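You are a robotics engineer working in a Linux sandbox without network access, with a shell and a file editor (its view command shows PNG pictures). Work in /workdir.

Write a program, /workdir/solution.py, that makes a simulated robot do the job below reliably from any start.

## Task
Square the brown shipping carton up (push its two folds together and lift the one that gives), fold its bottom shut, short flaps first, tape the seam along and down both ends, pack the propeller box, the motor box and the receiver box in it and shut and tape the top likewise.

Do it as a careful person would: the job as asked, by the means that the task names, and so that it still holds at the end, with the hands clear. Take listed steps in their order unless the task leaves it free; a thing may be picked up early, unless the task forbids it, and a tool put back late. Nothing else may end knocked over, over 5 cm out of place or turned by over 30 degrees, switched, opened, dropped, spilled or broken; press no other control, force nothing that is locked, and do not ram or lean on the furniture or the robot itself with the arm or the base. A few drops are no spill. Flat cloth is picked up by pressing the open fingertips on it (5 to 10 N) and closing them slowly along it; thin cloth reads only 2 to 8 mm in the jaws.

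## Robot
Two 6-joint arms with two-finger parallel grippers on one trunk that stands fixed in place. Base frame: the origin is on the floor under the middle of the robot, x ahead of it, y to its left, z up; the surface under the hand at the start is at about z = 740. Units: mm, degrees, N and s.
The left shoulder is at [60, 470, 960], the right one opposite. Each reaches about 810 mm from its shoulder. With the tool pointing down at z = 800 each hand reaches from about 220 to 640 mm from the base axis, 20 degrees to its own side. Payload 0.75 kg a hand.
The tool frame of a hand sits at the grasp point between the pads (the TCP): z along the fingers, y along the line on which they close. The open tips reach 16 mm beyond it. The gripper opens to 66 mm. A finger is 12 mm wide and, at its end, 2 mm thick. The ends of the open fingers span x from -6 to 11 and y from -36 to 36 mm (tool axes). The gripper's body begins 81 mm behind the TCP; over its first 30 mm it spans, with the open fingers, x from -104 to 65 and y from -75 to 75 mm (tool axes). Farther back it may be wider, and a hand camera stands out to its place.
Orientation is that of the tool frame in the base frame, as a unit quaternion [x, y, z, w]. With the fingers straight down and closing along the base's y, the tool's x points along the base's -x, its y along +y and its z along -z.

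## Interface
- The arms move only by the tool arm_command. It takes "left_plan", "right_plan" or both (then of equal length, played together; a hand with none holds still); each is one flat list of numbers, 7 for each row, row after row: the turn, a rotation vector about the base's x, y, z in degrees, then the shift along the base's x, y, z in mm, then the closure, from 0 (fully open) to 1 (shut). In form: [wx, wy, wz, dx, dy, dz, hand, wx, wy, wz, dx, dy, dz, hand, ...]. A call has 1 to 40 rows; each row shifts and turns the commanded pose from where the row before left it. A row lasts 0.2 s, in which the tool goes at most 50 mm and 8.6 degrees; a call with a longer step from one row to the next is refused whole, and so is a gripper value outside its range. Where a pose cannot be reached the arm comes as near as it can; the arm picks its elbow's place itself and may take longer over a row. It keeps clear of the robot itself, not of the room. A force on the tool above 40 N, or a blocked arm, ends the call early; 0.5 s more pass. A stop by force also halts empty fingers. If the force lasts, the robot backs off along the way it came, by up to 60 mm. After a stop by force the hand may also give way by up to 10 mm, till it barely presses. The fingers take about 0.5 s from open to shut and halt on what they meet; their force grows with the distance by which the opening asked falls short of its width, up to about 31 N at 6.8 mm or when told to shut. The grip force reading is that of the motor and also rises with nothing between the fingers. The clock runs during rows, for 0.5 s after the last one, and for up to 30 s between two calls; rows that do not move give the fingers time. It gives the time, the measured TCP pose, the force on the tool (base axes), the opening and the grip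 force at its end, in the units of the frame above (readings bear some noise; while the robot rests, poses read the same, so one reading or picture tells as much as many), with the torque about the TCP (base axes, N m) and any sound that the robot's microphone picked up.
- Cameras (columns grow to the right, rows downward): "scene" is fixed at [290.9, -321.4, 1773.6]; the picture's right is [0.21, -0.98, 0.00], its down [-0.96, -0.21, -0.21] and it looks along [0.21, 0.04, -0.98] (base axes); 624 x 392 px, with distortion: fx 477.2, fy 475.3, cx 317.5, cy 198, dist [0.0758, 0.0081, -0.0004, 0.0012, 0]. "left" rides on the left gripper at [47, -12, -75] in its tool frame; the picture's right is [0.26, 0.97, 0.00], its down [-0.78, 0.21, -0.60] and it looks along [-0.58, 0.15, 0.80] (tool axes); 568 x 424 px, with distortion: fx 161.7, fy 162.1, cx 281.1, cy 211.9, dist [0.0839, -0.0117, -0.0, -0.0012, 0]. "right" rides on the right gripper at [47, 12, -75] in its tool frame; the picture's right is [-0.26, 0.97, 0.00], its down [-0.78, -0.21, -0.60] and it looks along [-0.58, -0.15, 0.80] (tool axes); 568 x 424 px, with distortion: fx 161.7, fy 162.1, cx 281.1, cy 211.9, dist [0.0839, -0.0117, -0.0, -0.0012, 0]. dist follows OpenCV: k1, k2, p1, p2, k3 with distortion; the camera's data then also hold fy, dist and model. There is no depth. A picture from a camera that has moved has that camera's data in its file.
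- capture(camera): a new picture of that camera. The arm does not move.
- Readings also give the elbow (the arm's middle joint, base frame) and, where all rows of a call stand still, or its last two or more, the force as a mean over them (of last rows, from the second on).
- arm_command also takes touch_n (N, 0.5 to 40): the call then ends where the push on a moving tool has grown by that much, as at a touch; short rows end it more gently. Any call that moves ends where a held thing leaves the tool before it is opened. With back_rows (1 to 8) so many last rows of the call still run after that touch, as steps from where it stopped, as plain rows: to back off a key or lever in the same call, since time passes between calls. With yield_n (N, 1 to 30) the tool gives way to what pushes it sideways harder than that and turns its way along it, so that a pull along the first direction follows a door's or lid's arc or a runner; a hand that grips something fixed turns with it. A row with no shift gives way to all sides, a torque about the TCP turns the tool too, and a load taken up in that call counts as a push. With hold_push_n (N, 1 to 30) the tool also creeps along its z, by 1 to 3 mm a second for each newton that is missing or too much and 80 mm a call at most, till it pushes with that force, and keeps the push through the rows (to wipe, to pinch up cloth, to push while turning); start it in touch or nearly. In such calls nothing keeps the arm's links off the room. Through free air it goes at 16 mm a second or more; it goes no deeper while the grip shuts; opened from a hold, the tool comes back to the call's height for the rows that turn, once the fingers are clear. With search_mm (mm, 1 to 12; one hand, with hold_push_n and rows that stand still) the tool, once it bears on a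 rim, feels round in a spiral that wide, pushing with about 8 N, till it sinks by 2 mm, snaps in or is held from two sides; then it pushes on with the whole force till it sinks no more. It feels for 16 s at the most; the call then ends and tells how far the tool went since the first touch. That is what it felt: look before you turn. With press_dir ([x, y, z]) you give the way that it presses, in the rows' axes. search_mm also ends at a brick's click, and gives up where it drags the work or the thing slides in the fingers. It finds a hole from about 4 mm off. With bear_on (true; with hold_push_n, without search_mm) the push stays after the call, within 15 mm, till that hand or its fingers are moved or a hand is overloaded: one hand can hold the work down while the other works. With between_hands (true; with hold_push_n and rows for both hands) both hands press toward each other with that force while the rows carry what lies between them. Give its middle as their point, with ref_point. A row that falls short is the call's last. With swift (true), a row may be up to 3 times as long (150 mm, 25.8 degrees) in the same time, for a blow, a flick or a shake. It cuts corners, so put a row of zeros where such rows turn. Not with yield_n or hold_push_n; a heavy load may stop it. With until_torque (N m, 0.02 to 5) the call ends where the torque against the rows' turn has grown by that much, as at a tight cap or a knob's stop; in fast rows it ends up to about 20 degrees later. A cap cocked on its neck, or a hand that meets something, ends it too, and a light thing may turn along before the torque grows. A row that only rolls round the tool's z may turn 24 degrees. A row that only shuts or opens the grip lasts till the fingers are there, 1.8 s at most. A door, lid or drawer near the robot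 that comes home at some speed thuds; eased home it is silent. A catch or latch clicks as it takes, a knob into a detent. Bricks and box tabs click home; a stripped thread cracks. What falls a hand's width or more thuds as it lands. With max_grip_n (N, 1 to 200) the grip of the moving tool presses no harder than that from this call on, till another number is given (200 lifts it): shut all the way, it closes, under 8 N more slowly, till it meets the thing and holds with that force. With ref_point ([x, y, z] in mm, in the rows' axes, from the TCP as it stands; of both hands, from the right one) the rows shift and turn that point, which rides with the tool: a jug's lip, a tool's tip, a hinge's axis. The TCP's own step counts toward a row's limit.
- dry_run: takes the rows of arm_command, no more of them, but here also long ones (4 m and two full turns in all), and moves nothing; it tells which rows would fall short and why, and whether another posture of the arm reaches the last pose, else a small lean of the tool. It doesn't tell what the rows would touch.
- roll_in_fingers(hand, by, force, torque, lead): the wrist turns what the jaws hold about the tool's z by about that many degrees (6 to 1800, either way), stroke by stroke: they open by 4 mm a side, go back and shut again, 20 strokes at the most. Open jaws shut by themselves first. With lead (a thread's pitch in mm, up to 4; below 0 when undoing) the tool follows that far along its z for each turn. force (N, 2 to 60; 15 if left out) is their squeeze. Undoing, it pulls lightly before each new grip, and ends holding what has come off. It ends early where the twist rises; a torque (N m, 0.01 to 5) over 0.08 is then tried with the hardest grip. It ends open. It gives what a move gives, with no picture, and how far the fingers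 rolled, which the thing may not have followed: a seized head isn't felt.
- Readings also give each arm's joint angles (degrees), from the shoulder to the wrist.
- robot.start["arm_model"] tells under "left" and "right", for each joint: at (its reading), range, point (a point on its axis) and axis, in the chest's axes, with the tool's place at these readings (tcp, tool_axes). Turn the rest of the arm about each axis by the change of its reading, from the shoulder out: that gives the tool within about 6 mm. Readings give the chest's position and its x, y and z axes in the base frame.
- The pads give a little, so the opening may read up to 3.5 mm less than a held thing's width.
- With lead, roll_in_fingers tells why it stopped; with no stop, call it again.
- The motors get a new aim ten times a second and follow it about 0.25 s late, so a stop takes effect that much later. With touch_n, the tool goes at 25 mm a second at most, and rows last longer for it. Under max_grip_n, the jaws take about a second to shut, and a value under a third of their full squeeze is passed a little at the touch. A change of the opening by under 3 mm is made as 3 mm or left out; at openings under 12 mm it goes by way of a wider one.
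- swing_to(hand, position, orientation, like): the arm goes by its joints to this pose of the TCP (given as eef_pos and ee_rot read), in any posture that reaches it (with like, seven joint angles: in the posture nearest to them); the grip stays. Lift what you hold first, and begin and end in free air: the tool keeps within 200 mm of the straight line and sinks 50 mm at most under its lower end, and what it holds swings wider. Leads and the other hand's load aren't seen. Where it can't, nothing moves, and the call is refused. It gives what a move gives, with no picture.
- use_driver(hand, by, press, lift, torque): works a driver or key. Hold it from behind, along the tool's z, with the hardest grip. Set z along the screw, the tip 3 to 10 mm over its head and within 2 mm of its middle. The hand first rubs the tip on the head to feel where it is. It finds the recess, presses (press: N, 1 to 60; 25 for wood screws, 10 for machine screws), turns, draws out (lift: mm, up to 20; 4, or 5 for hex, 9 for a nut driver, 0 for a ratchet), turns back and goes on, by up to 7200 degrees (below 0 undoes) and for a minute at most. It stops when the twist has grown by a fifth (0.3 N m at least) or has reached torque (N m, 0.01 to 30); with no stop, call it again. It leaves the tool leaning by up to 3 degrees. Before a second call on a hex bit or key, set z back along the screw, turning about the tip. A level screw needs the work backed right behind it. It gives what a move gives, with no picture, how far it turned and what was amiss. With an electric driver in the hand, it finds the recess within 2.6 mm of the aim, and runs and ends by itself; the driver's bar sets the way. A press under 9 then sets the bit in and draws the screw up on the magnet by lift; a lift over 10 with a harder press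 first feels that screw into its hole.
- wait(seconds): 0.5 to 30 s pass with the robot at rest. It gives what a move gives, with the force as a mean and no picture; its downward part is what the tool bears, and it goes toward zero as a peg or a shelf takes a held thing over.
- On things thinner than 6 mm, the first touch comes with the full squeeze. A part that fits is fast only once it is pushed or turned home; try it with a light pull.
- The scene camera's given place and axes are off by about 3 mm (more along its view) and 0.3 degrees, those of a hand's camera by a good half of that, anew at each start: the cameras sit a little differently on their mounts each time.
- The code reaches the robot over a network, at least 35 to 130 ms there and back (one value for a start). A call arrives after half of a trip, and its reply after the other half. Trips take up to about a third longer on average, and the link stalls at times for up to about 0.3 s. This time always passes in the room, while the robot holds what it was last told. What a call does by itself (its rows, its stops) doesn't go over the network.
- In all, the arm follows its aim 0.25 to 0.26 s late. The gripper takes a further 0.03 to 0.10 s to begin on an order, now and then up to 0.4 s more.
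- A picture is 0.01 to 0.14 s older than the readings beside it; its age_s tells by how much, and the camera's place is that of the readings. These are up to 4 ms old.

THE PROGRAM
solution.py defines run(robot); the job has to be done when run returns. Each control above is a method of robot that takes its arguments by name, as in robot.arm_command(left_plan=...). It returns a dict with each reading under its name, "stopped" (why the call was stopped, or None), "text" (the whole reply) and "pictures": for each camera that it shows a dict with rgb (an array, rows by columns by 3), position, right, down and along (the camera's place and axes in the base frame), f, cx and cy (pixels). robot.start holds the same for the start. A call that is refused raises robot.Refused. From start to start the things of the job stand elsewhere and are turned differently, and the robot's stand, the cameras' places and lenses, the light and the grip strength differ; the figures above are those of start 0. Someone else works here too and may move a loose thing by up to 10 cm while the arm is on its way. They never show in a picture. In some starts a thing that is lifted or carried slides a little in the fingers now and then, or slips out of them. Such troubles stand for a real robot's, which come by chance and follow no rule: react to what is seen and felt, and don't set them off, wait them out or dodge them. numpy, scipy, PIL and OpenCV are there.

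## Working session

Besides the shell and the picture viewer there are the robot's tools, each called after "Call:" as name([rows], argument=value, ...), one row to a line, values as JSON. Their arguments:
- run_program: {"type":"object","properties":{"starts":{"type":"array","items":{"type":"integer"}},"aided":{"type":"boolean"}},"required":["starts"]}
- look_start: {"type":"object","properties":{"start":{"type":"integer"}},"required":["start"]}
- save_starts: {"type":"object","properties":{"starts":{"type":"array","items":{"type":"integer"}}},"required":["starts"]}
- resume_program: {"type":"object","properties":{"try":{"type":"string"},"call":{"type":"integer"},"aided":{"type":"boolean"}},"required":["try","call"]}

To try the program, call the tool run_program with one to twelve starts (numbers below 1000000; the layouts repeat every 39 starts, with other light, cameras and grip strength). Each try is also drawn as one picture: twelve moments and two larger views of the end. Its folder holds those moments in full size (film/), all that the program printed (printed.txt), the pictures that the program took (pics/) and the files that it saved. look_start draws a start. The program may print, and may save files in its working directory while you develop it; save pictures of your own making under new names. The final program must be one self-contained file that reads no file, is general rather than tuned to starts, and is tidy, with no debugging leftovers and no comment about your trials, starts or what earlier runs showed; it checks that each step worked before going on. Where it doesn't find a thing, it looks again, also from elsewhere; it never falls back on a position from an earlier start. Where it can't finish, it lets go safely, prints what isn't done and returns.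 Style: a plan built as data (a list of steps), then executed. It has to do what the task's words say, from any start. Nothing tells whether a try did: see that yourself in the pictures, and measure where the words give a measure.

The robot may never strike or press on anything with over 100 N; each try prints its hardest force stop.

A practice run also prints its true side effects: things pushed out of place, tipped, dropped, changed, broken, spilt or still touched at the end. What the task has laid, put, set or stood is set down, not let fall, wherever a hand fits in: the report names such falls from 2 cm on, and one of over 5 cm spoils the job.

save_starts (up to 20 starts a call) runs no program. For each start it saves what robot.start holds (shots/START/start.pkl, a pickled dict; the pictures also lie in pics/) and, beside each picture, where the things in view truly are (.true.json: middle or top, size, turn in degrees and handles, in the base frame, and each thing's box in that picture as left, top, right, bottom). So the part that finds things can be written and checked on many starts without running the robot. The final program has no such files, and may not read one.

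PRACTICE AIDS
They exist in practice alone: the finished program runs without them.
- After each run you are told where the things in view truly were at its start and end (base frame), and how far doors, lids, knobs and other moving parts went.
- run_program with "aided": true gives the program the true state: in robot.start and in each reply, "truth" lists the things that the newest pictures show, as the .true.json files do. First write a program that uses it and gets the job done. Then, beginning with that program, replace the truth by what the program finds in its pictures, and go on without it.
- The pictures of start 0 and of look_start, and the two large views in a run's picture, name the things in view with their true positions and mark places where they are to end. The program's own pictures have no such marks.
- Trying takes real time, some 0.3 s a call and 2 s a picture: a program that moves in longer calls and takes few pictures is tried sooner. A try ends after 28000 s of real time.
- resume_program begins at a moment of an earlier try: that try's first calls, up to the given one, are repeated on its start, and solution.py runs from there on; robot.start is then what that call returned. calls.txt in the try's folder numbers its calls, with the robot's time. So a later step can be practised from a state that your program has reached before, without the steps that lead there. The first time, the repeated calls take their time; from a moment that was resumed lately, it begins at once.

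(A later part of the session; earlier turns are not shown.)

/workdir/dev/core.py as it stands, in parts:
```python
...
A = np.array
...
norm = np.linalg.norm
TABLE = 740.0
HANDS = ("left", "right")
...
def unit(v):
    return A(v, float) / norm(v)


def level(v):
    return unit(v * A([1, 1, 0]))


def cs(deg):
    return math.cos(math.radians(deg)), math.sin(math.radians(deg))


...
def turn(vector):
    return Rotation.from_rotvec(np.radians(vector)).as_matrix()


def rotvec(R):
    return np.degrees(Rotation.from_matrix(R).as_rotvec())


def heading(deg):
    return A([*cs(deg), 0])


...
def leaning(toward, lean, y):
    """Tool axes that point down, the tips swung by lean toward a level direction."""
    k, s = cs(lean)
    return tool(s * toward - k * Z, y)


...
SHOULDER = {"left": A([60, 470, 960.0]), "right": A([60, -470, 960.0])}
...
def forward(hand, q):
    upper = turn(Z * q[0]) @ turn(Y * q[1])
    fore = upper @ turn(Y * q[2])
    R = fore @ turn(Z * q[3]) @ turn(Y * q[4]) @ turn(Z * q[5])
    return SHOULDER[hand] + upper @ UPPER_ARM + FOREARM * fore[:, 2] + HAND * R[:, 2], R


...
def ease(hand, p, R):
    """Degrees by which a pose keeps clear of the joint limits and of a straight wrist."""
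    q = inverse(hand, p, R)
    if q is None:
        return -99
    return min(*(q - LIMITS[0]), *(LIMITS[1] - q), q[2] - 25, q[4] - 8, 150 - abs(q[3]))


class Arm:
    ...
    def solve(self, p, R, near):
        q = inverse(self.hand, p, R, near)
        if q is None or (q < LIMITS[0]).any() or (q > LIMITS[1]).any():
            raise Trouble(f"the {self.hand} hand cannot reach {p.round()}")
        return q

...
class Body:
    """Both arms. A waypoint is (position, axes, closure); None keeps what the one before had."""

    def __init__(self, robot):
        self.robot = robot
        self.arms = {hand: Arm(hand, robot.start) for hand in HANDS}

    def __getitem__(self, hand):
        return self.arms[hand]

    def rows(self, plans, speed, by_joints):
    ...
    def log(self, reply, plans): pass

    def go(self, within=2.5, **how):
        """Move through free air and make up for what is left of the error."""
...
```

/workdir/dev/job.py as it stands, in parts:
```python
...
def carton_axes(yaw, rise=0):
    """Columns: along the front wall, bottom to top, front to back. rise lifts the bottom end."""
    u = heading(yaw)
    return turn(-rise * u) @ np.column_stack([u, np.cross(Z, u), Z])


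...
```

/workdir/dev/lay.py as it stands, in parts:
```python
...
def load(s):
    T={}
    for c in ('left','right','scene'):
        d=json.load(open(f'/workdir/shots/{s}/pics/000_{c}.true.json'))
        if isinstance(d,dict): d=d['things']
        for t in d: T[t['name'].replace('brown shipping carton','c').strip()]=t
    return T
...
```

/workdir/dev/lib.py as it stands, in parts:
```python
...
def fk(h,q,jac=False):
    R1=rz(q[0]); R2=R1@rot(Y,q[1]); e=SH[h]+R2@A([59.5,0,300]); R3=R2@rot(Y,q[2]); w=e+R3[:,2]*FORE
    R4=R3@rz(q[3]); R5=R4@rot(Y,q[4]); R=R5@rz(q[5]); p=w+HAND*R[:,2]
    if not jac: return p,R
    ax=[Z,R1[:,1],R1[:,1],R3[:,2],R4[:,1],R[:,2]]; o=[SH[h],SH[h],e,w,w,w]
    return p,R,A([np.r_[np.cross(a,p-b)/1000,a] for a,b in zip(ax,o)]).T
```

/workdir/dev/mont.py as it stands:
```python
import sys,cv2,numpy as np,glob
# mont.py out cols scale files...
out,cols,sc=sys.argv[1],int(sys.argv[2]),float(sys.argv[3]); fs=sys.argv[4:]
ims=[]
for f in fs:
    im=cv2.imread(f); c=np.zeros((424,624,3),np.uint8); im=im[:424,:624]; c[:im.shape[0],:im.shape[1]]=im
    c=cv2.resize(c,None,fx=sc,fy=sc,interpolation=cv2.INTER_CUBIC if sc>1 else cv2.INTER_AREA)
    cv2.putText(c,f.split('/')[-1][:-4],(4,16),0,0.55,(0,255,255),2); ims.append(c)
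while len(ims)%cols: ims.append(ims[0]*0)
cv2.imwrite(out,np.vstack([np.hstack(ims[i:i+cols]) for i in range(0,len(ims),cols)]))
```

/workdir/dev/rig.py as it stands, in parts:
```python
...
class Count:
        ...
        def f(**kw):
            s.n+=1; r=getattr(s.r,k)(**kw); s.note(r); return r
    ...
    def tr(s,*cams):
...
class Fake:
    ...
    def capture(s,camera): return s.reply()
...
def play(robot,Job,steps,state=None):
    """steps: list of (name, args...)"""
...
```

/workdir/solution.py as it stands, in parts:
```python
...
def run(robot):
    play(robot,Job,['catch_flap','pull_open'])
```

```bash
cd /workdir; P=runs/031_start31/pics; python3 dev/mont.py v/a.png 2 1 $P/007_right.png $P/012_right.png $P/018_right.png $P/020_scene.png 2>&1 | tail -1; ls $P | grep png | tr '\n' ' '; sed -n 1,12p runs/031_start31/calls.txt
```

```text
TypeError: 'NoneType' object is not subscriptable
000_left.png 000_right.png 000_scene.png 001_scene.png 007_right.png 009_right.png 012_right.png 014_right.png 016_right.png 018_right.png 021_right.png 022_scene.png 034_left.png 035_right.png 036_scene.png 039_left.png 041_left.png 044_scene.png 046_scene.png 048_scene.png 050_scene.png 052_scene.png 054_scene.png 1 0.1 s capture
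2 3.9 s arm_command
3 5.2 s arm_command
4 7.3 s arm_command
5 8.7 s arm_command
6 8.8 s capture
7 10.0 s arm_command
8 10.0 s capture
9 11.2 s arm_command
10 11.3 s capture
11 12.5 s arm_command
12 12.6 s capture
```

```bash
cd /workdir; cat > dev/V <<'E'
#!/usr/bin/env python3
# V cols scale idx... [run=NNN]: montage of the newest run's pictures by order (negative from the end) -> v/a.png
import sys,glob,subprocess
a=sys.argv[1:]; run=sorted(glob.glob('/workdir/runs/*'))[-1]
if a[-1].startswith('run='): run=glob.glob('/workdir/runs/'+a.pop()[4:]+'*')[0]
fs=[f for f in sorted(glob.glob(run+'/pics/*.png')) if '/000_' not in f]
print(' '.join(f'{i}:{f.split("/")[-1][:-4]}' for i,f in enumerate(fs)) if len(a)<3 else '')
if len(a)>2: subprocess.run(['python3','/workdir/dev/mont.py','/workdir/v/a.png',a[0],a[1]]+[fs[int(i)] for i in a[2:]])
E
chmod +x dev/V; dev/V 2 1 1 3 6 8
```

```text
(no output)
```

View /workdir/v/a.png

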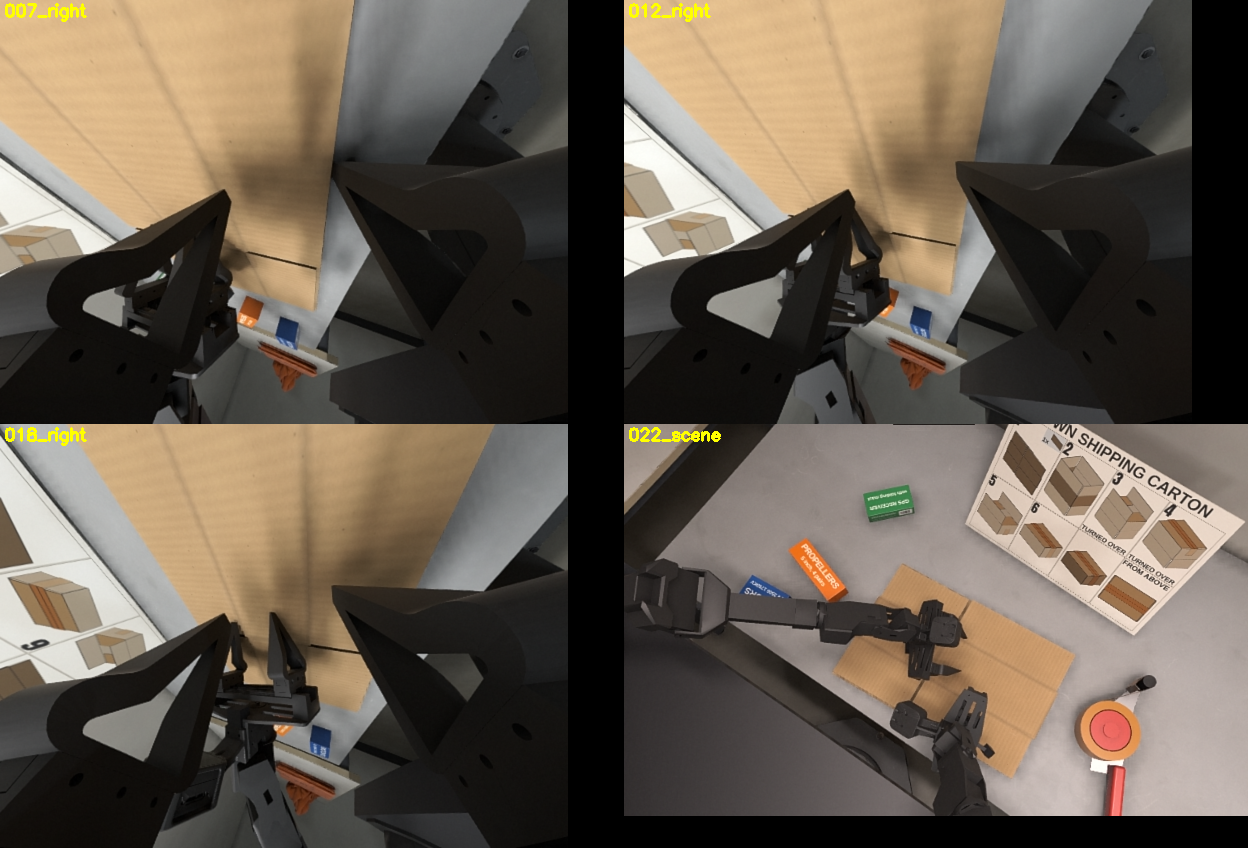

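```bash
cd /workdir; cat > dev/eye.py <<'E'
from core import *

LONG, SHORT, FLAP, BOARD = 240.0, 170.0, 86.5, 3.5
HINGE_LONG, HINGE_SHORT = 50.5, 47.0

# ---------------------------------------------------------------- pictures


class View:
    """A picture with its camera. axes: columns right, down, along."""

    def __init__(self, picture):
        self.rgb = A(picture["rgb"], np.float32)
        self.place = A(picture["position"], float)
        self.axes = Rotation.from_matrix(np.column_stack([picture[k] for k in ("right", "down", "along")])).as_matrix()
        self.lens = A([[picture["f"], 0, picture["cx"]], [0, picture["fy"], picture["cy"]], [0, 0, 1]])
        self.dist = A(picture["dist"], float)
        tint = np.log(cv2.blur(self.rgb, (3, 3)) + 8)
        tint -= tint.mean(2, keepdims=True)
        plain = tint[(self.rgb.min(2) > 70) & (self.rgb.max(2) < 245) & (np.ptp(tint, axis=2) < 0.3)]
        if len(plain) > 500:
            self.rgb /= np.exp(np.median(plain, 0))

    def pixels(self, points, error=np.zeros(6)):
        """Where points show, the camera being off by error (shift, then turn)."""
        local = (points - self.place - error[:3]) @ turn(error[3:]) @ self.axes
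        x, y = local[:, :2].T / np.maximum(local[:, 2], 1e-3)
        k1, k2, p1, p2, _ = self.dist
        r2 = np.minimum(x * x + y * y, 5.0)
        k = 1 + k1 * r2 + k2 * r2 * r2
        bent = np.column_stack([x * k + 2 * p1 * x * y + p2 * (r2 + 2 * x * x), y * k + p1 * (r2 + 2 * y * y) + 2 * p2 * x * y])
        return bent * self.lens[[0, 1], [0, 1]] + self.lens[:2, 2]

    def within(self, pixels, margin=0):
        return ((pixels >= margin) & (pixels <= A(self.rgb.shape[1::-1]) - 1 - margin)).all(-1)

    def sample(self, pixels, image=None):
        flat = pixels.reshape(len(pixels), -1, 2).astype(np.float32)
        values = cv2.remap(self.rgb if image is None else image, flat, None, cv2.INTER_LINEAR, borderMode=cv2.BORDER_REPLICATE)
        return values.reshape(*pixels.shape[:-1], -1)


def warmth(rgb):
    return (rgb[..., 0] - rgb[..., 2]) / (rgb[..., 0] + rgb[..., 2] + 40)


def brown(rgb):
    """1 for card, 0 for what is grey."""
    return np.clip(warmth(rgb) / 0.2, 0, 1.2)


# A solid is an array of four rows: a corner and the three edges that leave it.

def entry(solids, origin, rays):
    """How far along each ray the first solid is met, in ray lengths."""
    inverses = np.linalg.inv(solids[:, 1:])
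    start = np.einsum("si,sij->sj", origin - solids[:, 0], inverses)
    with np.errstate(divide="ignore", invalid="ignore"):
        pace = 1 / np.einsum("ri,sij->rsj", rays, inverses)
        low, high = -start * pace, (1 - start) * pace
    near, far = np.minimum(low, high).max(2), np.maximum(low, high).min(2)
    return np.where((near < far) & (far > 0), near, np.inf).min(1)


def rim(solids, spacing):
    """Samples along the long edges of solids: which solid, the weights of its rows, and the edge's row."""
    samples = []
    for s, solid in enumerate(solids):
        for row in (1, 2, 3):
            count = round(norm(solid[row]) / spacing)
            for corner in ((0, 0), (0, 1), (1, 0), (1, 1)):
                samples += [(s, row, 1, *np.insert(A(corner, float), row - 1, (i + 0.5) / count)) for i in range(count)]
    samples = A(samples)
    return samples[:, 0].astype(int), samples[:, 2:], samples[:, 1].astype(int)


def outline(view, error, solids, samples, colour, window, hiding=None):
    """Find the solids' outline in a picture: the samples found, their pixels and normals, and how many were sought."""
    index, weights, row = samples
    points = np.einsum("ni,nij->nj", weights, solids[index])
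    along = solids[index, row] / norm(solids[index, row], axis=1, keepdims=True)
    origin = view.place + error[:3]
    rays = points - origin
    side = np.cross(rays, along)
    side *= 0.6 / np.maximum(norm(side, axis=1, keepdims=True), 1e-6)
    plus, minus = (np.isfinite(entry(solids, origin, rays + sign * side)) for sign in (1, -1))
    side[plus] *= -1
    pixels = view.pixels(points, error)
    ahead = rays @ view.axes[:, 2] > 0.4 * norm(rays, axis=1)
    keep = (plus != minus) & ahead & view.within(pixels, 4)
    keep &= ~np.isfinite(entry(solids, origin, rays + side * norm(rays, axis=1, keepdims=True) * 5 / view.lens[0, 0]))
    if hiding is not None:
        keep &= entry(hiding, origin, rays) > 1
    keep = np.flatnonzero(keep)
    if not len(keep):
        return keep, np.zeros((0, 2)), np.zeros((0, 2)), 0
    pixels = pixels[keep]
    tangent = view.pixels(points[keep] + along[keep], error) - pixels
    tangent /= norm(tangent, axis=1, keepdims=True)
    normal = tangent[:, ::-1] * [1, -1]
    normal *= np.sign(((view.pixels(points[keep] + side[keep], error) - pixels) * normal).sum(1, keepdims=True))
    offsets = np.arange(-window - 3, window + 3.5, 0.5)
    grid = pixels[:, None, None] + offsets[:, None, None] * normal[:, None, None] + A([-3, -1, 1, 3])[:, None] * tangent[:, None, None]
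    rgb = view.sample(grid).mean(2)
    fit = colour(rgb)
    drop = (fit[:, 1:-11] + fit[:, 3:-9] - fit[:, 9:-3] - fit[:, 11:-1]) / 2
    best = (drop * (1 - 0.4 * (offsets[6:-6] / window) ** 2)).argmax(1)
    n = np.arange(len(keep))
    near = rgb[n[:, None], best[:, None] + np.arange(13)]
    inner, outer = near[:, 1], near[:, 11]
    step = inner - outer
    share = np.clip(((near[:, 2:11] - outer[:, None]) * step[:, None]).sum(2) / ((step ** 2).sum(1)[:, None] + 1), 0, 1)
    offset = offsets[best + 6] + (share.sum(1) - 4.5) / 2
    good = (drop[n, best] > 0.4) & (outer.mean(1) > 0.3 * inner.mean(1))
    return keep[good], (pixels + offset[:, None] * normal)[good], normal[good], len(keep)


def match(shape, guess, spread, views, colour=brown, windows=(14, 10, 6, 4, 3, 2), spacing=9, hiding=None):
    """Fit shape(values) to its outline in views, each given as (view, how far its camera may be off in mm and degrees).

    Returns the values, the cameras' errors and the share of the outline that fits."""
    count = len(guess)
    prior = np.r_[guess, np.zeros(6 * len(views))]
    sigma = np.r_[spread, np.repeat([doubt for _, *doubt in views], 3)] + 1e-6
    state, samples = prior.copy(), rim(shape(prior[:count]), spacing)
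    for window in windows:
        errors, solids = state[count:].reshape(-1, 6), shape(state[:count])
        found = [outline(view, error, solids, samples, colour, window, hiding) for (view, *_), error in zip(views, errors)]

        def misses(x):
            solids = shape(x[:count])
            return np.concatenate([
                ((view.pixels(np.einsum("ni,nij->nj", samples[1][k], solids[samples[0][k]]), error) - seen) * normal).sum(1)
                for (view, *_), error, (k, seen, normal, _) in zip(views, x[count:].reshape(-1, 6), found)])

        miss = misses(state)
        loose = np.flatnonzero(sigma > 1e-3)
        slopes = np.column_stack([(misses(state + 0.05 * np.eye(len(state))[i]) - miss) / 0.05 for i in loose])
        step = np.zeros(len(loose))
        for scale in np.geomspace(window, max(window / 6, 0.6), 6):
            weight = 1 / (1 + ((miss + slopes @ step) / scale) ** 2) ** 2 / (2 * max(scale, 1)) ** 2
            normal_matrix = (slopes.T * weight) @ slopes + np.diag(sigma[loose] ** -2)
            step = -np.linalg.solve(normal_matrix, slopes.T @ (weight * miss) + ((state - prior) / sigma ** 2)[loose])
        state[loose] += step
    match.doubt = np.zeros(len(state)); match.doubt[loose] = np.sqrt(np.diag(np.linalg.inv(normal_matrix))); match.found = found; match.miss = miss + slopes @ step
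    return state[:count], state[count:].reshape(-1, 6), (abs(miss + slopes @ step) < 1.2).sum() / max(1, sum(f[3] for f in found))


# ---------------------------------------------------------------- the carton

def carton_axes(yaw, rise=0):
    """Columns: along the front wall, bottom to top, front to back. rise lifts the bottom end."""
    u = heading(yaw)
    return turn(-rise * u) @ np.column_stack([u, np.cross(Z, u), Z])


def carton(origin, axes, angle, bottom=(0, 0, 0, 0), top=(0, 0, 0, 0)):
    """The twelve boards. origin is the middle of the front wall's outer face; flaps: front, right, back, left, folded inward."""
    k, s = cs(angle)
    corners = A([[-120, 0, 0], [120, 0, 0], [120 + SHORT * k, 0, SHORT * s], [-120 + SHORT * k, 0, SHORT * s]]) + BOARD * Z
    boards = []
    for i, (start, end) in enumerate(zip(corners, np.roll(corners, -1, 0))):
        along, half = unit(end - start), (HINGE_LONG, HINGE_SHORT)[i % 2]
        inward = np.cross(along, Y)
        boards.append([start - half * Y, end - start, 2 * half * Y, -BOARD * inward])
        for sign, fold in ((-1, bottom[i]), (1, top[i])):
            k, s = cs(fold)
            boards.append([start + 3 * along + sign * half * Y, end - start - 6 * along,
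                           FLAP * (sign * k * Y + s * inward), BOARD * (sign * s * Y - k * inward)])
    boards = A(boards) @ axes.T
    boards[:, 0] += origin
    return boards


def blank(values):
    x, y, yaw = values
    return carton(A([x, y, TABLE]), carton_axes(yaw), 2)
E
cat >> dev/rig.py <<'E'
def draw(view,solids,error=np.zeros(6),found=None,sc=2):
    import eye
    im=cv2.resize(np.clip(view.rgb,0,255).astype(np.uint8)[:,:,::-1],None,fx=sc,fy=sc,interpolation=cv2.INTER_CUBIC)
    i,w,r=eye.rim(solids,4); P=np.einsum('ni,nij->nj',w,solids[i]); o=view.place+error[:3]
    ok=(eye.entry(solids,o,P-o)>0.995)&((P-o)@view.axes[:,2]>.4*norm(P-o,axis=1))
    for u in view.pixels(P[ok],error): cv2.circle(im,tuple(int(x) for x in (u+.5)*sc),0,(255,0,0),1)
    if found is not None:
        for u in found[1]: cv2.circle(im,tuple(int(x) for x in (u+.5)*sc),2,(0,0,255),-1)
    return im
def things(path):
    import json
    d=json.load(open(path)); d=d['things'] if isinstance(d,dict) else d
    return {t['name'].replace('brown shipping carton','c').strip():t for t in d}
E
cat > solution.py <<'E'
import sys; sys.path.insert(0,'/workdir/dev')
from rig import *; from job import *
def survey(job):
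    b=job.body; rb=job.robot; T=rb.tr(); rec=[dict(T)]; rng=np.random.default_rng(1)
    c=A(T['c']['centre'])+85*heading(T['c']['yaw'])
    home={'left':(A([250,330,1020.]),lib.DOWN),'right':(A([250,-560,1020.]),lib.DOWN)}
    for h in HANDS:
        o='left' if h=='right' else 'right'
        b.go(**{o:home[o]},by_joints=True,within=9); n=0
        while n<14:
            p=c+rng.uniform([-170,-150,110],[30,200,260]); d=level(c-SHOULDER[h]); d=turn(Z*rng.uniform(-70,70))@d
            R=leaning(d,rng.uniform(-5,65),turn(Z*rng.uniform(-120,120))@np.cross(Z,d))
            look=R@[-.58,.15 if h=='left' else -.15,.8]
            if ease(h,p,R)<10 or look@unit(c-p)<.8: continue
            try: b.go(**{h:(p,R)},by_joints=True,within=30)
            except Trouble as e: print(e); continue
            r=rb.capture(camera=h); n+=1; rec.append((h,r['pictures'][h],b[h].q.copy(),b[h].side.copy(),b[h].p,b[h].R))
    b.go(right=home['right'],by_joints=True,within=9); rec.append(rb.capture(camera='scene')['pictures']['scene'])
    pickle.dump(rec,open('rec.pkl','wb'))
def run(robot):
    play(robot,Job,[survey])
E
python3 - <<'E' | grep hh | awk '{print $2,$4,$6,$NF}' | tr '\n' ';'
import sys; sys.path.insert(0,'/workdir'); import solution as s
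s.run(s.Fake(31))
E
```

```text
164 194 289 q6>83;387 91 168 q6>73;
```

Call:
run_program(starts=[31,3], aided=true)

```text
start 31: the program ran to its end; ended at 109 s after 61 calls; force stops 0; side effects: none; picture: runs/032_start31/film.png
truly, at the start (base frame, mm): brown shipping carton middle [416.0, -46.0, 742.0], turned -87.0 degrees; propeller box middle [431.0, 207.0, 757.0], turned -108.0 degrees; brown shipping carton inside top [371.0, -48.0, 828.0], turned -87.0 degrees; motor box middle [327.0, 258.0, 760.0], turned 94.0 degrees; receiver box middle [642.0, 177.0, 755.0], turned 137.0 degrees; brown shipping carton left bottom flap middle [324.0, -15.0, 749.0], turned to 0.0 degrees (shut 90.0, open 0.0); brown shipping carton front bottom flap middle [322.0, -50.0, 742.0], turned to 0.0 degrees (shut 90.0, open 0.0); brown shipping carton left wall middle [414.0, -11.0, 749.0], turned to 2.0 degrees (shut 90.0, open 0.0); brown shipping carton back bottom flap middle [330.0, -220.0, 752.0], turned to 0.0 degrees (shut 90.0, open 0.0); brown shipping carton left top flap middle [504.0, -6.0, 749.0], turned to 0.0 degrees (shut 90.0, open 0.0); brown shipping carton back wall middle [424.0, -215.0, 752.0], turned to 178.0 degrees (shut 90.0, open 0.0); brown shipping carton front top flap middle [510.0, -41.0, 742.0], turned to 0.0 degrees (shut 90.0, open 0.0); brown shipping carton back top flap middle [518.0, -211.0, 752.0], turned to 0.0 degrees (shut 90.0, open 0.0)
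truly, at the end (base frame, mm): brown shipping carton middle [416.0, -46.0, 742.0], turned -87.0 degrees; propeller box middle [431.0, 207.0, 757.0], turned -108.0 degrees; brown shipping carton inside top [371.0, -48.0, 828.0], turned -87.0 degrees; motor box middle [327.0, 258.0, 760.0], turned 94.0 degrees; receiver box middle [642.0, 177.0, 755.0], turned 137.0 degrees; red tape gun middle [443.0, -466.0, 769.0], turned 22.0 degrees; brown shipping carton right bottom flap middle [336.0, -255.0, 745.0], turned to -0.0 degrees (shut 90.0, open 0.0); brown shipping carton back bottom flap middle [330.0, -220.0, 752.0], turned to 0.0 degrees (shut 90.0, open 0.0)
truly, parts that move: brown shipping carton left bottom flap turns from 90 (shut) to 0 (open) degrees: 0 at the start, 0 to 0 on the way, 0 at the end; brown shipping carton front bottom flap turns from 90 (shut) to 0 (open) degrees: 0 at the start, 0 to 0 on the way, 0 at the end; brown shipping carton left wall turns from 90 (shut) to 0 (open) degrees: 2 at the start, 2 to 2 on the way, 2 at the end; brown shipping carton back bottom flap turns from 90 (shut) to 0 (open) degrees: 0 at the start, 0 to 0 on the way, 0 at the end; brown shipping carton left top flap turns from 90 (shut) to 0 (open) degrees: 0 at the start, 0 to 0 on the way, 0 at the end; brown shipping carton back wall turns from 90 (shut) to 0 (open) degrees: 178 at the start, 178 to 178 on the way, 178 at the end; brown shipping carton front top flap turns from 90 (shut) to 0 (open) degrees: 0 at the start, 0 to 0 on the way, 0 at the end; brown shipping carton back top flap turns from 90 (shut) to 0 (open) degrees: 0 at the start, 0 to 0 on the way, 0 at the end

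start 3: the program ran to its end; ended at 114 s after 61 calls; force stops 0; side effects: none; picture: runs/032_start3/film.png
truly, at the start (base frame, mm): brown shipping carton middle [435.0, -105.0, 742.0], turned -90.0 degrees; propeller box middle [366.0, 231.0, 757.0], turned 173.0 degrees; brown shipping carton inside top [390.0, -105.0, 828.0], turned -90.0 degrees; motor box middle [383.0, 107.0, 760.0], turned 136.0 degrees; receiver box middle [547.0, 195.0, 755.0], turned 80.0 degrees; brown shipping carton back bottom flap middle [341.0, -275.0, 752.0], turned to 0.0 degrees (shut 90.0, open 0.0); brown shipping carton back wall middle [435.0, -275.0, 752.0], turned to 178.0 degrees (shut 90.0, open 0.0); brown shipping carton front bottom flap middle [341.0, -105.0, 742.0], turned to 0.0 degrees (shut 90.0, open 0.0); brown shipping carton left bottom flap middle [345.0, -70.0, 749.0], turned to 0.0 degrees (shut 90.0, open 0.0); brown shipping carton left wall middle [435.0, -70.0, 749.0], turned to 2.0 degrees (shut 90.0, open 0.0); brown shipping carton back top flap middle [529.0, -275.0, 752.0], turned to 0.0 degrees (shut 90.0, open 0.0); brown shipping carton front top flap middle [529.0, -105.0, 742.0], turned to 0.0 degrees (shut 90.0, open 0.0); brown shipping carton left top flap middle [525.0, -70.0, 749.0], turned to 0.0 degrees (shut 90.0, open 0.0); red tape gun middle [454.0, -546.0, 769.0], turned 10.0 degrees
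truly, at the end (base frame, mm): propeller box middle [366.0, 231.0, 757.0], turned 173.0 degrees; brown shipping carton inside top [390.0, -105.0, 828.0], turned -90.0 degrees; motor box middle [383.0, 107.0, 760.0], turned 136.0 degrees; receiver box middle [547.0, 195.0, 755.0], turned 80.0 degrees; red tape gun middle [454.0, -546.0, 769.0], turned 10.0 degrees; brown shipping carton right bottom flap middle [345.0, -310.0, 745.0], turned to -0.0 degrees (shut 90.0, open 0.0); brown shipping carton back bottom flap middle [341.0, -275.0, 752.0], turned to 0.0 degrees (shut 90.0, open 0.0); brown shipping carton back wall middle [435.0, -275.0, 752.0], turned to 178.0 degrees (shut 90.0, open 0.0)
truly, parts that move: brown shipping carton back bottom flap turns from 90 (shut) to 0 (open) degrees: 0 at the start, 0 to 0 on the way, 0 at the end; brown shipping carton back wall turns from 90 (shut) to 0 (open) degrees: 178 at the start, 178 to 178 on the way, 178 at the end; brown shipping carton front bottom flap turns from 90 (shut) to 0 (open) degrees: 0 at the start, 0 to 0 on the way, 0 at the end; brown shipping carton left bottom flap turns from 90 (shut) to 0 (open) degrees: 0 at the start, 0 to 0 on the way, 0 at the end; brown shipping carton left wall turns from 90 (shut) to 0 (open) degrees: 2 at the start, 2 to 2 on the way, 2 at the end; brown shipping carton back top flap turns from 90 (shut) to 0 (open) degrees: 0 at the start, 0 to 0 on the way, 0 at the end; brown shipping carton front top flap turns from 90 (shut) to 0 (open) degrees: 0 at the start, 0 to 0 on the way, 0 at the end; brown shipping carton left top flap turns from 90 (shut) to 0 (open) degrees: 0 at the start, 0 to 0 on the way, 0 at the end
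```

```bash
cd /workdir; cat > /tmp/c.py <<'E'
import sys; sys.path.insert(0,'/workdir/dev')
from rig import *; from eye import *
out={}
for run,pose in (('032_start31',(416,-46,-87.1)),('032_start3',(435,-105,-90))):
    rec=pickle.load(open(f'/workdir/runs/{run}/rec.pkl','rb')); ims=[]; rows=[]
    v=View(rec[-1]); x,e,f=match(blank,pose,[20,20,5],[(v,0,0)]); print('scene',x,f,match.doubt[:3])
    for h,pic,q,side,p,R in rec[1:-1]:
        v=View(pic); t=time.time(); x,e,f=match(blank,pose,[0,0,0],[(v,15,4)],windows=(24,16,10,6,4,3,2)); e=e[0]
        dp=e[:3]+(turn(e[3:])-np.eye(3))@(p-v.place)
        print(h[0],q.round().astype(int),'cam',e,'tcp',dp,'rot in tool',R.T@e[3:],'fit %.2f'%f,len(match.miss),'sd',match.doubt[[3,4,5]].max().round(1),match.doubt[6:].max().round(1))
        ims.append(cv2.resize(draw(v,blank(x),e,match.found[0]),None,fx=.3,fy=.3,interpolation=cv2.INTER_AREA)); rows.append((h,q,side,p,R,v.place,e,f,match.doubt[3:].copy()))
    out[run]=rows
    cv2.imwrite(f'/workdir/v/{"a" if run[-2:]=="31" else "b"}.png',np.vstack([np.hstack(ims[i:i+4]) for i in (0,4,14,18)]))
print(time.time()-t)
pickle.dump(out,open('/tmp/cal.pkl','wb'))
E
python3 /tmp/c.py
```

```text
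scene [415.7 -48.9 -87.1] 1.0 [0.4 0.4 0.2]
l [-62  38  65   0  73  27] cam [ 4.7  1.3  0.8  0.8  0.8 -2.1] tcp [ 1.7  1.8 -0.1] rot in tool [0.9 0.7 2. ] fit 0.86 239 sd 2.5 0.6
l [-78  32  83  44  46 -65] cam [ 5.   1.8 -0.4  2.3 -0.7 -0.7] tcp [ 4.9  1.9 -1.1] rot in tool [-1.2  0.7  2. ] fit 0.81 121 sd 4.0 0.5
l [-52  24  79 -13  53  61] cam [ 4.   0.3  0.3  0.7  0.2 -2. ] tcp [ 1.2  0.9 -0.6] rot in tool [1.1 0.2 1.8] fit 0.95 116 sd 6.1 1.0
l [-66  30  83  30  47  21] cam [ 5.1  2.6  1.   1.9  0.2 -1.1] tcp [ 3.8  3.8 -1.2] rot in tool [0.8 1.  1.8] fit 0.90 109 sd 5.5 0.7
l [-54  39  60 -13  63 -71] cam [ 2.   1.6 -0.9  0.8  0.1 -2.2] tcp [ 1.7  1.2 -1. ] rot in tool [-1.   0.6  2. ] fit 0.86 109 sd 3.0 0.6
l [-61  34  84  -3  42  13] cam [ 3.4 -0.7 -0.   1.2  0.2 -1.4] tcp [ 1.7 -0.4 -1.4] rot in tool [0.3 1.1 1.4] fit 0.67 167 sd 2.5 0.5
l [-64  34  81  72  48  34] cam [ 5.3  1.6  1.4  2.5 -0.3  0.2] tcp [ 5.8  4.2 -0.6] rot in tool [1.1 0.9 2. ] fit 0.72 135 sd 4.4 0.7
l [-53  38  62   0  80  51] cam [ 4.4  2.2  0.6  0.5  1.2 -2.1] tcp [1.1 3.  0.2] rot in tool [1.3 0.2 2.1] fit 0.78 196 sd 4.2 0.7
l [-67  38  60   4  57 -26] cam [ 3.2  0.9 -1.8  1.5 -0.4 -1.7] tcp [ 2.1  0.6 -2.7] rot in tool [-0.6  1.   2. ] fit 0.90 148 sd 3.4 0.5
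l [-64  46  35  -7  85 -50] cam [ 3.1  2.9 -0.8  0.7  0.1 -2.4] tcp [ 2.1  1.9 -1.1] rot in tool [-0.6  0.8  2.3] fit 0.86 176 sd 4.9 0.7
l [-75  34  78  33  63 -45] cam [ 5.   4.4 -1.9  2.1 -0.  -1.2] tcp [ 4.5  4.4 -2.8] rot in tool [-0.9  0.8  2.1] fit 0.72 107 sd 5.5 0.8
l [-73  52  37  12  73 -74] cam [ 4.4  4.3 -1.1  1.5  0.  -2.2] tcp [ 4.2  3.4 -1.3] rot in tool [-0.9  0.6  2.4] fit 0.81 123 sd 5.0 0.6
l [-49  50  65 -73  35 -37] cam [ 3.5  0.3  1.  -0.1 -1.  -1.6] tcp [ 3.3 -0.6  1.6] rot in tool [-0.5  0.8  1.7] fit 1.00 105 sd 2.8 0.5
l [-68  24  94  15  50 -21] cam [ 4.6  3.5 -1.9  1.4  0.2 -1.5] tcp [ 3.3  3.5 -3. ] rot in tool [-0.2  1.   1.8] fit 0.75 174 sd 5.8 0.8
r [ 50   1 127  16  36  61] cam [-8.7  6.  -4.3 -1.7 -4.7  6. ] tcp [-2.4  8.7 -0.4] rot in tool [ 0.2 -2.7 -7.3] fit 0.66 109 sd 5.1 0.6
r [65 26 88 -1 47 71] cam [-10.    2.9   3.5  -0.2  -4.3   5.4] tcp [-5.8  8.2  7.8] rot in tool [-1.  -2.4 -6.4] fit 0.71 103 sd 8.3 1.2
r [ 44   4 126  -2  50 -18] cam [-1.9  5.3 -1.  -1.7 -3.9  6.5] tcp [-1.1  7.1  0.2] rot in tool [ 4.2 -0.4 -6.5] fit 0.85 138 sd 2.6 0.4
r [ 34  -8 118  11  68   4] cam [ 0.5  4.3  2.8 -3.1 -3.3  4.7] tcp [3.  4.  4.2] rot in tool [ 4.1 -0.8 -5. ] fit 0.76 160 sd 7.4 1.2
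r [ 47 -16 136 -25  30 -58] cam [-4.3 11.2  4.4 -2.4 -4.7  6.2] tcp [-6.3 11.   3.5] rot in tool [ 3.3  0.4 -7.5] fit 0.89 173 sd 3.7 0.7
r [ 55  37  54   1  60 112] cam [ 1.  10.5  2.1 -2.  -3.4  3.3] tcp [ 6.4 10.   4.9] rot in tool [-0.9 -1.5 -4.8] fit 0.85 218 sd 10.4 1.6
r [59 18 82  2 84 94] cam [-7.8  6.4 -4.6 -0.9 -5.   4.1] tcp [ 1.4  7.5 -1.3] rot in tool [-2.  -4.8 -3.8] fit 0.80 160 sd 4.7 0.6
r [ 44   7 127 -59  22   4] cam [-1.7  7.9  3.2 -1.9 -2.6  7.4] tcp [-7.4 12.6  3.4] rot in tool [ 1.5 -3.  -7.4] fit 0.73 75 sd 6.0 0.8
r [46 11 99 -1 67 15] cam [-4.6  4.2 -3.5 -2.  -4.6  5.1] tcp [-0.4  6.5  0.2] rot in tool [ 3.8 -2.9 -5.4] fit 0.88 169 sd 3.7 0.5
r [ 55  -4 108  -8  63 -18] cam [-4.1  8.2  1.2 -1.9 -5.1  4.5] tcp [-2.7  9.4  3.1] rot in tool [ 4.6 -0.4 -5.4] fit 0.83 131 sd 5.4 0.7
r [ 19  21 116  68  72 -24] cam [-11.1  -2.8  -7.2  -2.7  -3.1   5.5] tcp [-14.   -4.2  -9.4] rot in tool [ 4.8  2.5 -4.2] fit 0.99 142 sd 5.3 0.8
r [ 76  24 113 -63  67  45] cam [-6.1 12.6  2.7 -1.2 -2.1  6.9] tcp [-8.6 21.4  4.9] rot in tool [ 2.1 -5.5 -4.4] fit 0.80 83 sd 5.3 0.8
r [  34   12   88    0   81 -115] cam [ 5.4  7.8  4.6 -3.  -2.8  4.4] tcp [6.8 1.2 1.3] rot in tool [-1.1  4.  -4.3] fit 0.90 138 sd 6.5 1.0
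r [ 21  -1 109  30  72  14] cam [-6.7  4.5 -6.6 -3.9 -4.   4.3] tcp [-2.9  1.9 -5.5] rot in tool [ 4.5 -1.9 -5.1] fit 0.85 175 sd 4.1 0.7
scene [ 426.  -106.9  -89.6] 0.9864253393665159 [0.7 0.6 0.3]
l [-78  43  62  38  52 -55] cam [-1.2  2.4 -1.3 -1.3  2.4 -0.6] tcp [-2.7  1.  -3.6] rot in tool [ 2.4  1.  -1.1] fit 0.78 130 sd 3.8 0.4
l [-54  37  58 -12  61  58] cam [ 0.7 -1.1  2.7 -3.2  0.8  0.4] tcp [ 0.7 -3.6  6.9] rot in tool [-0.5 -3.1 -1. ] fit 0.99 108 sd 6.3 0.9
l [-67  42  62  27  55  27] cam [-1.   0.4 -2.3 -2.2  2.  -0.4] tcp [-3.3 -1.9 -1. ] rot in tool [ 1.3 -2.5 -1.1] fit 0.84 137 sd 6.0 0.7
l [-62  44  63  -2  52  12] cam [ 0.5 -0.  -0.2 -3.1  1.1  0.6] tcp [ 0.1 -2.5  2.5] rot in tool [ 1.6 -2.6 -1.3] fit 0.63 144 sd 2.6 0.5
l [-65  45  60  64  51  47] cam [ 0.2  3.  -5.1 -0.9  2.6 -0.8] tcp [-3.2  1.6 -6.2] rot in tool [ 0.8 -2.6 -0.8] fit 0.79 157 sd 4.4 0.7
l [-75  46  55  31  72 -38] cam [-1.1  4.  -3.  -1.8  2.5 -1.1] tcp [-3.5  1.3 -5.4] rot in tool [ 3.2  0.3 -0.1] fit 0.74 114 sd 5.8 0.8
l [-68  35  76  14  58 -18] cam [-0.3  2.5 -2.  -2.7  1.8  0. ] tcp [-2.2 -0.2 -1.8] rot in tool [ 2.9 -1.2 -1. ] fit 0.76 189 sd 5.7 0.6
l [-51  46  43 -28  63 -20] cam [ 0.3  2.2  3.8 -3.3  0.1  1. ] tcp [ 1.2 -0.1  6.9] rot in tool [ 2.8 -1.8 -0.7] fit 0.90 115 sd 4.1 0.7
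l [-69  36  70  11  56  36] cam [-1.  -0.4 -1.1 -2.7  2.   0.1] tcp [-2.9 -3.2  1.5] rot in tool [ 0.9 -3.  -1.3] fit 0.88 143 sd 9.5 1.1
l [-53  34  59   3  58 108] cam [-1.8 -0.1  2.6 -2.9  0.9  0.1] tcp [-2.8 -3.5  5.6] rot in tool [-2.3 -1.4 -1.3] fit 0.72 213 sd 6.8 1.0
l [-67  40  61   0  44 -71] cam [ 0.7  4.3  1.8 -2.7  1.   0. ] tcp [-0.4  1.6  1.9] rot in tool [ 2.5  0.8 -1.2] fit 0.87 132 sd 4.4 0.6
l [-73  42  70  49  54 -21] cam [-2.1  2.6 -2.8 -1.2  2.7 -0.2] tcp [-3.8  1.7 -4.8] rot in tool [ 2.8 -0.2 -1.1] fit 0.72 144 sd 4.6 0.8
l [-74  50  47  16  48 -54] cam [ 0.7  0.2  0.4 -2.   1.6 -0.2] tcp [-0.5 -1.4 -0.1] rot in tool [ 2.2  0.3 -1.4] fit 0.69 114 sd 5.9 0.7
l [-58  37  70 -62  43 -48] cam [ 2.8  3.7 -0.2 -2.3 -0.3  3.1] tcp [5.8 1.9 1.8] rot in tool [ 3.6 -1.  -1. ] fit 0.76 157 sd 3.5 0.6
r [  25    9   92   -1   80 -117] cam [-2.6 -0.2 -2.9 -0.1  0.7 -3.2] tcp [-1.3  1.2 -2.6] rot in tool [-0.5 -0.5  3.2] fit 0.90 158 sd 6.2 1.0
r [ 11  -3 112  30  74  11] cam [ 2.3  4.1 -2.2 -0.5  1.9 -2.8] tcp [ 0.5  1.7 -3.5] rot in tool [0.2 0.3 3.4] fit 0.85 171 sd 3.9 0.6
r [ 55  37  50 -25  91 136] cam [ 4.1 -2.7 -0.3  0.7 -0.4 -2.9] tcp [ 1.3 -2.9 -1. ] rot in tool [ 0.3 -0.3  3. ] fit 0.87 112 sd 6.7 1.0
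r [ 54  52  36  -8  91 133] cam [ 5.  -3.6 -1.3  0.   0.3 -3.3] tcp [ 1.6 -3.8 -1.3] rot in tool [ 0.5 -0.2  3.3] fit 0.87 234 sd 4.1 0.7
r [ 46 -18 135 -13  52  -6] cam [-2.4  0.7 -6.   0.8 -0.  -3.2] tcp [-0.4 -1.5 -5.5] rot in tool [0.1 0.  3.3] fit 0.74 116 sd 5.0 0.6
r [   4   12  119   49   52 -113] cam [-2.8  1.2 -1.6  0.7  2.3 -2.4] tcp [-0.6  0.6 -1.6] rot in tool [-0.4 -0.3  3.4] fit 0.86 97 sd 4.9 0.9
r [ 55  13 100  -1  59  53] cam [ 3.4  0.7 -3.2  0.1  0.6 -3.7] tcp [ 2.5 -2.6 -3.8] rot in tool [0.3 0.2 3.7] fit 0.82 165 sd 4.2 0.6
r [ 29  -4 118  -6  57 -74] cam [-2.8  0.9 -4.4  0.5  0.6 -3.3] tcp [-0.7  0.8 -4.1] rot in tool [-0.5 -0.1  3.3] fit 0.81 215 sd 3.6 0.7
r [49 21 91 -2 66 36] cam [ 2.2 -1.2 -2.7  0.2  0.3 -3.4] tcp [ 1.7 -4.  -2.9] rot in tool [-0.1  0.3  3.4] fit 0.84 173 sd 3.2 0.5
r [  76   29   98  -70   59 -132] cam [ 6.5 -7.   0.6  2.5  0.3 -2.1] tcp [ 4.8 -5.8 -1.3] rot in tool [ 0.1 -0.4  3.2] fit 0.93 252 sd 2.7 0.5
r [  32   11  117    3   23 -120] cam [-1.3 -2.8 -5.   1.3  1.5 -2.9] tcp [-0.3 -1.1 -3.7] rot in tool [-0.4 -0.5  3.5] fit 0.85 95 sd 3.8 0.7
r [ 29   6 118   7  49 -55] cam [-2.6  1.7 -3.6  0.3  0.9 -3.3] tcp [-0.5  0.5 -3.7] rot in tool [-0.4  0.   3.4] fit 0.71 96 sd 2.5 0.6
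r [ 45  31  67  -2  79 154] cam [ 5.  -7.2 -2.6  0.1  1.  -3.4] tcp [ 1.5 -5.6 -2.3] rot in tool [ 0.9 -0.3  3.4] fit 0.84 120 sd 6.0 1.0
r [ 46 -11 126  -4  56  69] cam [ 2.5  3.6 -6.  -0.1  0.2 -3.8] tcp [ 0.6  0.2 -6.1] rot in tool [ 0.5 -0.3  3.8] fit 0.81 110 sd 4.5 0.5
0.1929619312286377
```

View /workdir/v/a.png

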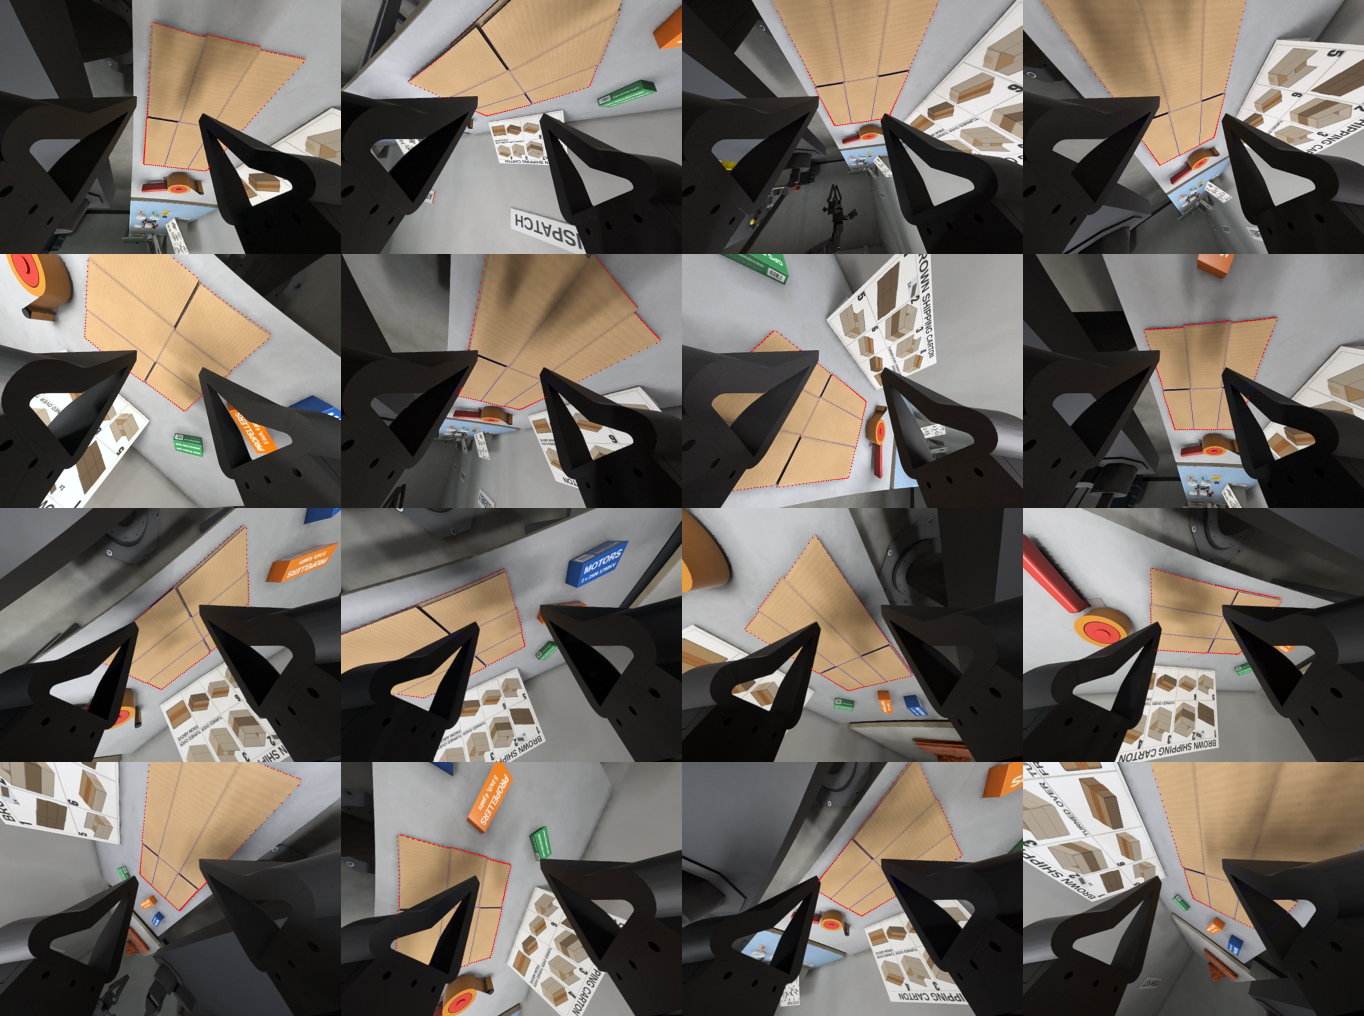

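```bash
cd /workdir; cat > /tmp/c2.py <<'E'
import sys; sys.path.insert(0,'/workdir/dev')
from rig import *; from eye import *
from scipy.optimize import least_squares
import os
if not os.path.exists('/tmp/obs.pkl'):
  out={}
  for run,pose in (('032_start31',(416,-46,-87.1)),('032_start3',(435,-105,-90))):
    rec=pickle.load(open(f'/workdir/runs/{run}/rec.pkl','rb')); S=blank(pose); sm=rim(S,9)
    for h,pic,q,side,p,R in rec[1:-1]:
        v=View(pic); x,e,f=match(blank,pose,[0,0,0],[(v,15,4)],windows=(24,16,10,6,4,3,2,2)); k,seen,nor,_=match.found[0]; ok=abs(match.miss)<1.5; k=k[ok]
        v.rgb=v.rgb[:1,:1]; out.setdefault((run,h),[]).append((v,q,side,p,R,np.einsum('ni,nij->nj',sm[1][k],S[sm[0][k]]),seen[ok],nor[ok],e[0]))
  pickle.dump(out,open('/tmp/obs.pkl','wb'))
out=pickle.load(open('/tmp/obs.pkl','rb'))
def torque(h,q):
    p,R,J=lib.fk(h,q,True); c=-110*R[:,2]/1000; F=A([0,0,-1.]); return J.T@np.r_[F,np.cross(c,F)]
for (run,h),obs in out.items():
  print(run,h,'free: %.2f'%np.sqrt(np.mean(np.concatenate([((v.pixels(P,e)-s)*n).sum(1) for v,q,sd,p,R,P,s,n,e in obs])**2)))
  for name,sig in (('dq',[2]*6+[0]*18),('dq+mount',[2]*6+[1.7]*3+[.2]*3+[0]*12),('+flex',[2]*6+[1.7]*3+[.2]*3+[0,3,3,10,10,0]+[0]*6),('+lash',[2]*6+[1.7]*3+[.2]*3+[0]*6+[.5]*6),('both',[2]*6+[1.7]*3+[.2]*3+[0,3,3,10,10,0]+[.5]*6)):
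    sig=A(sig,float); fr=np.flatnonzero(sig)
    def res(z):
        x=np.zeros(24); x[fr]=z; r=[]
        for v,q,sd,p,R,P,s,n,e in obs:
            p1,R1=forward(h,q+x[:6]+x[12:18]*torque(h,q)+x[18:]*sd); D=R1@R.T
            err=np.r_[p1+D@(v.place-p)+R1@x[6:9]-v.place,rotvec(turn(R1@x[9:12])@D)]
            r.append(((v.pixels(P,err)-s)*n).sum(1)/3)
        return np.r_[np.concatenate(r),z/sig[fr]]
    r=least_squares(res,np.zeros(len(fr))); x=np.zeros(24); x[fr]=r.x
    print('   %-9s rms %.2f'%(name,3*np.sqrt(np.mean(r.fun[:-len(fr)]**2))),*[np.round(x[i:i+6],1 if i<18 else 2).tolist() for i in (0,6,12,18) if sig[i:i+6].any()])
E
python3 /tmp/c2.py
```

```text
032_start31 left free: 0.33
   dq        rms 0.85 [0.4, 0.5, -0.8, -0.4, 1.3, 2.6]
   dq+mount  rms 0.57 [0.3, -0.3, 0.2, -0.4, 0.9, 2.5] [-1.9, 0.1, 3.6, -0.1, 0.1, 0.0]
   +flex     rms 0.55 [0.3, 0.4, -0.3, -0.4, 0.9, 2.5] [-1.8, 0.0, 3.0, -0.1, 0.1, 0.0] [0.0, -1.2, 1.4, -1.3, -2.3, 0.0]
   +lash     rms 0.50 [0.3, -0.3, 0.1, -0.4, 1.0, 2.6] [-1.8, 0.2, 3.5, -0.1, 0.1, 0.0] [-0.0, -0.03, -0.01, -0.05, 0.04, -0.11]
   both      rms 0.49 [0.4, 0.3, -0.1, -0.5, 1.0, 2.6] [-1.7, 0.2, 2.6, -0.1, 0.1, 0.0] [0.0, -0.9, 0.4, -2.9, -1.9, 0.0] [0.0, -0.02, -0.02, -0.06, 0.04, -0.1]
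032_start31 right free: 0.36
   dq        rms 1.07 [2.2, -0.4, 0.5, -4.4, -1.8, -1.8]
   dq+mount  rms 0.72 [2.3, -0.1, 0.1, -4.6, -1.4, -1.3] [-0.9, 3.2, -0.2, 0.1, 0.1, -0.1]
   +flex     rms 0.67 [2.3, -0.8, 0.5, -4.6, -1.4, -1.3] [-1.4, 3.4, 0.8, 0.1, 0.1, -0.1] [0.0, 1.2, -1.1, 3.0, 2.5, 0.0]
   +lash     rms 0.64 [2.2, -0.2, 0.1, -4.6, -1.4, -1.4] [-0.8, 3.2, 0.2, 0.1, 0.1, -0.1] [-0.02, 0.03, -0.03, -0.1, -0.0, -0.02]
   both      rms 0.61 [2.3, -0.7, 0.8, -4.6, -1.4, -1.4] [-1.3, 3.2, 0.8, 0.2, 0.1, -0.1] [0.0, 1.0, -1.9, 0.2, 2.6, 0.0] [-0.0, -0.01, -0.06, -0.1, -0.05, -0.01]
032_start3 left free: 0.36
   dq        rms 0.78 [0.7, -0.9, 1.5, -3.3, -2.2, 1.3]
   dq+mount  rms 0.67 [0.7, -0.6, 1.1, -3.4, -2.1, 1.5] [0.1, 0.6, -1.2, -0.1, -0.1, 0.0]
   +flex     rms 0.61 [0.7, -1.5, 0.8, -3.3, -1.9, 1.4] [-0.1, 0.6, -0.3, -0.1, -0.0, 0.0] [0.0, 1.1, 1.5, 2.8, -5.2, 0.0]
   +lash     rms 0.63 [0.7, -0.7, 1.1, -3.4, -2.0, 1.5] [0.3, 0.4, -0.6, -0.1, -0.1, 0.0] [0.02, 0.03, -0.02, -0.04, -0.01, -0.13]
   both      rms 0.57 [0.7, -1.0, 0.6, -3.3, -1.8, 1.4] [0.0, 0.4, -0.4, -0.1, -0.1, 0.0] [0.0, 0.5, 1.8, 1.1, -6.2, 0.0] [0.04, 0.02, -0.01, -0.02, -0.01, -0.1]
032_start3 right free: 0.31
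   dq        rms 1.45 [-0.4, 0.9, -0.7, 0.3, 0.7, 2.6]
   dq+mount  rms 0.50 [-0.2, -0.5, 0.6, 0.1, 0.1, 3.1] [-2.3, 0.7, 5.0, 0.2, -0.1, 0.0]
   +flex     rms 0.45 [-0.2, 0.0, 0.7, 0.1, 0.2, 3.1] [-2.2, 0.3, 4.1, 0.1, -0.1, 0.0] [0.0, -0.8, -1.1, -1.5, -2.3, 0.0]
   +lash     rms 0.43 [-0.2, -0.5, 0.6, 0.2, 0.1, 3.0] [-2.0, 0.1, 4.6, 0.1, -0.1, 0.0] [-0.07, -0.09, -0.06, -0.03, -0.01, -0.01]
   both      rms 0.41 [-0.2, 0.0, 0.6, 0.2, 0.2, 3.1] [-2.0, 0.1, 3.9, 0.1, -0.1, 0.0] [0.0, -0.8, -0.8, -1.4, -1.5, 0.0] [-0.05, -0.03, -0.04, -0.02, 0.02, 0.01]
```

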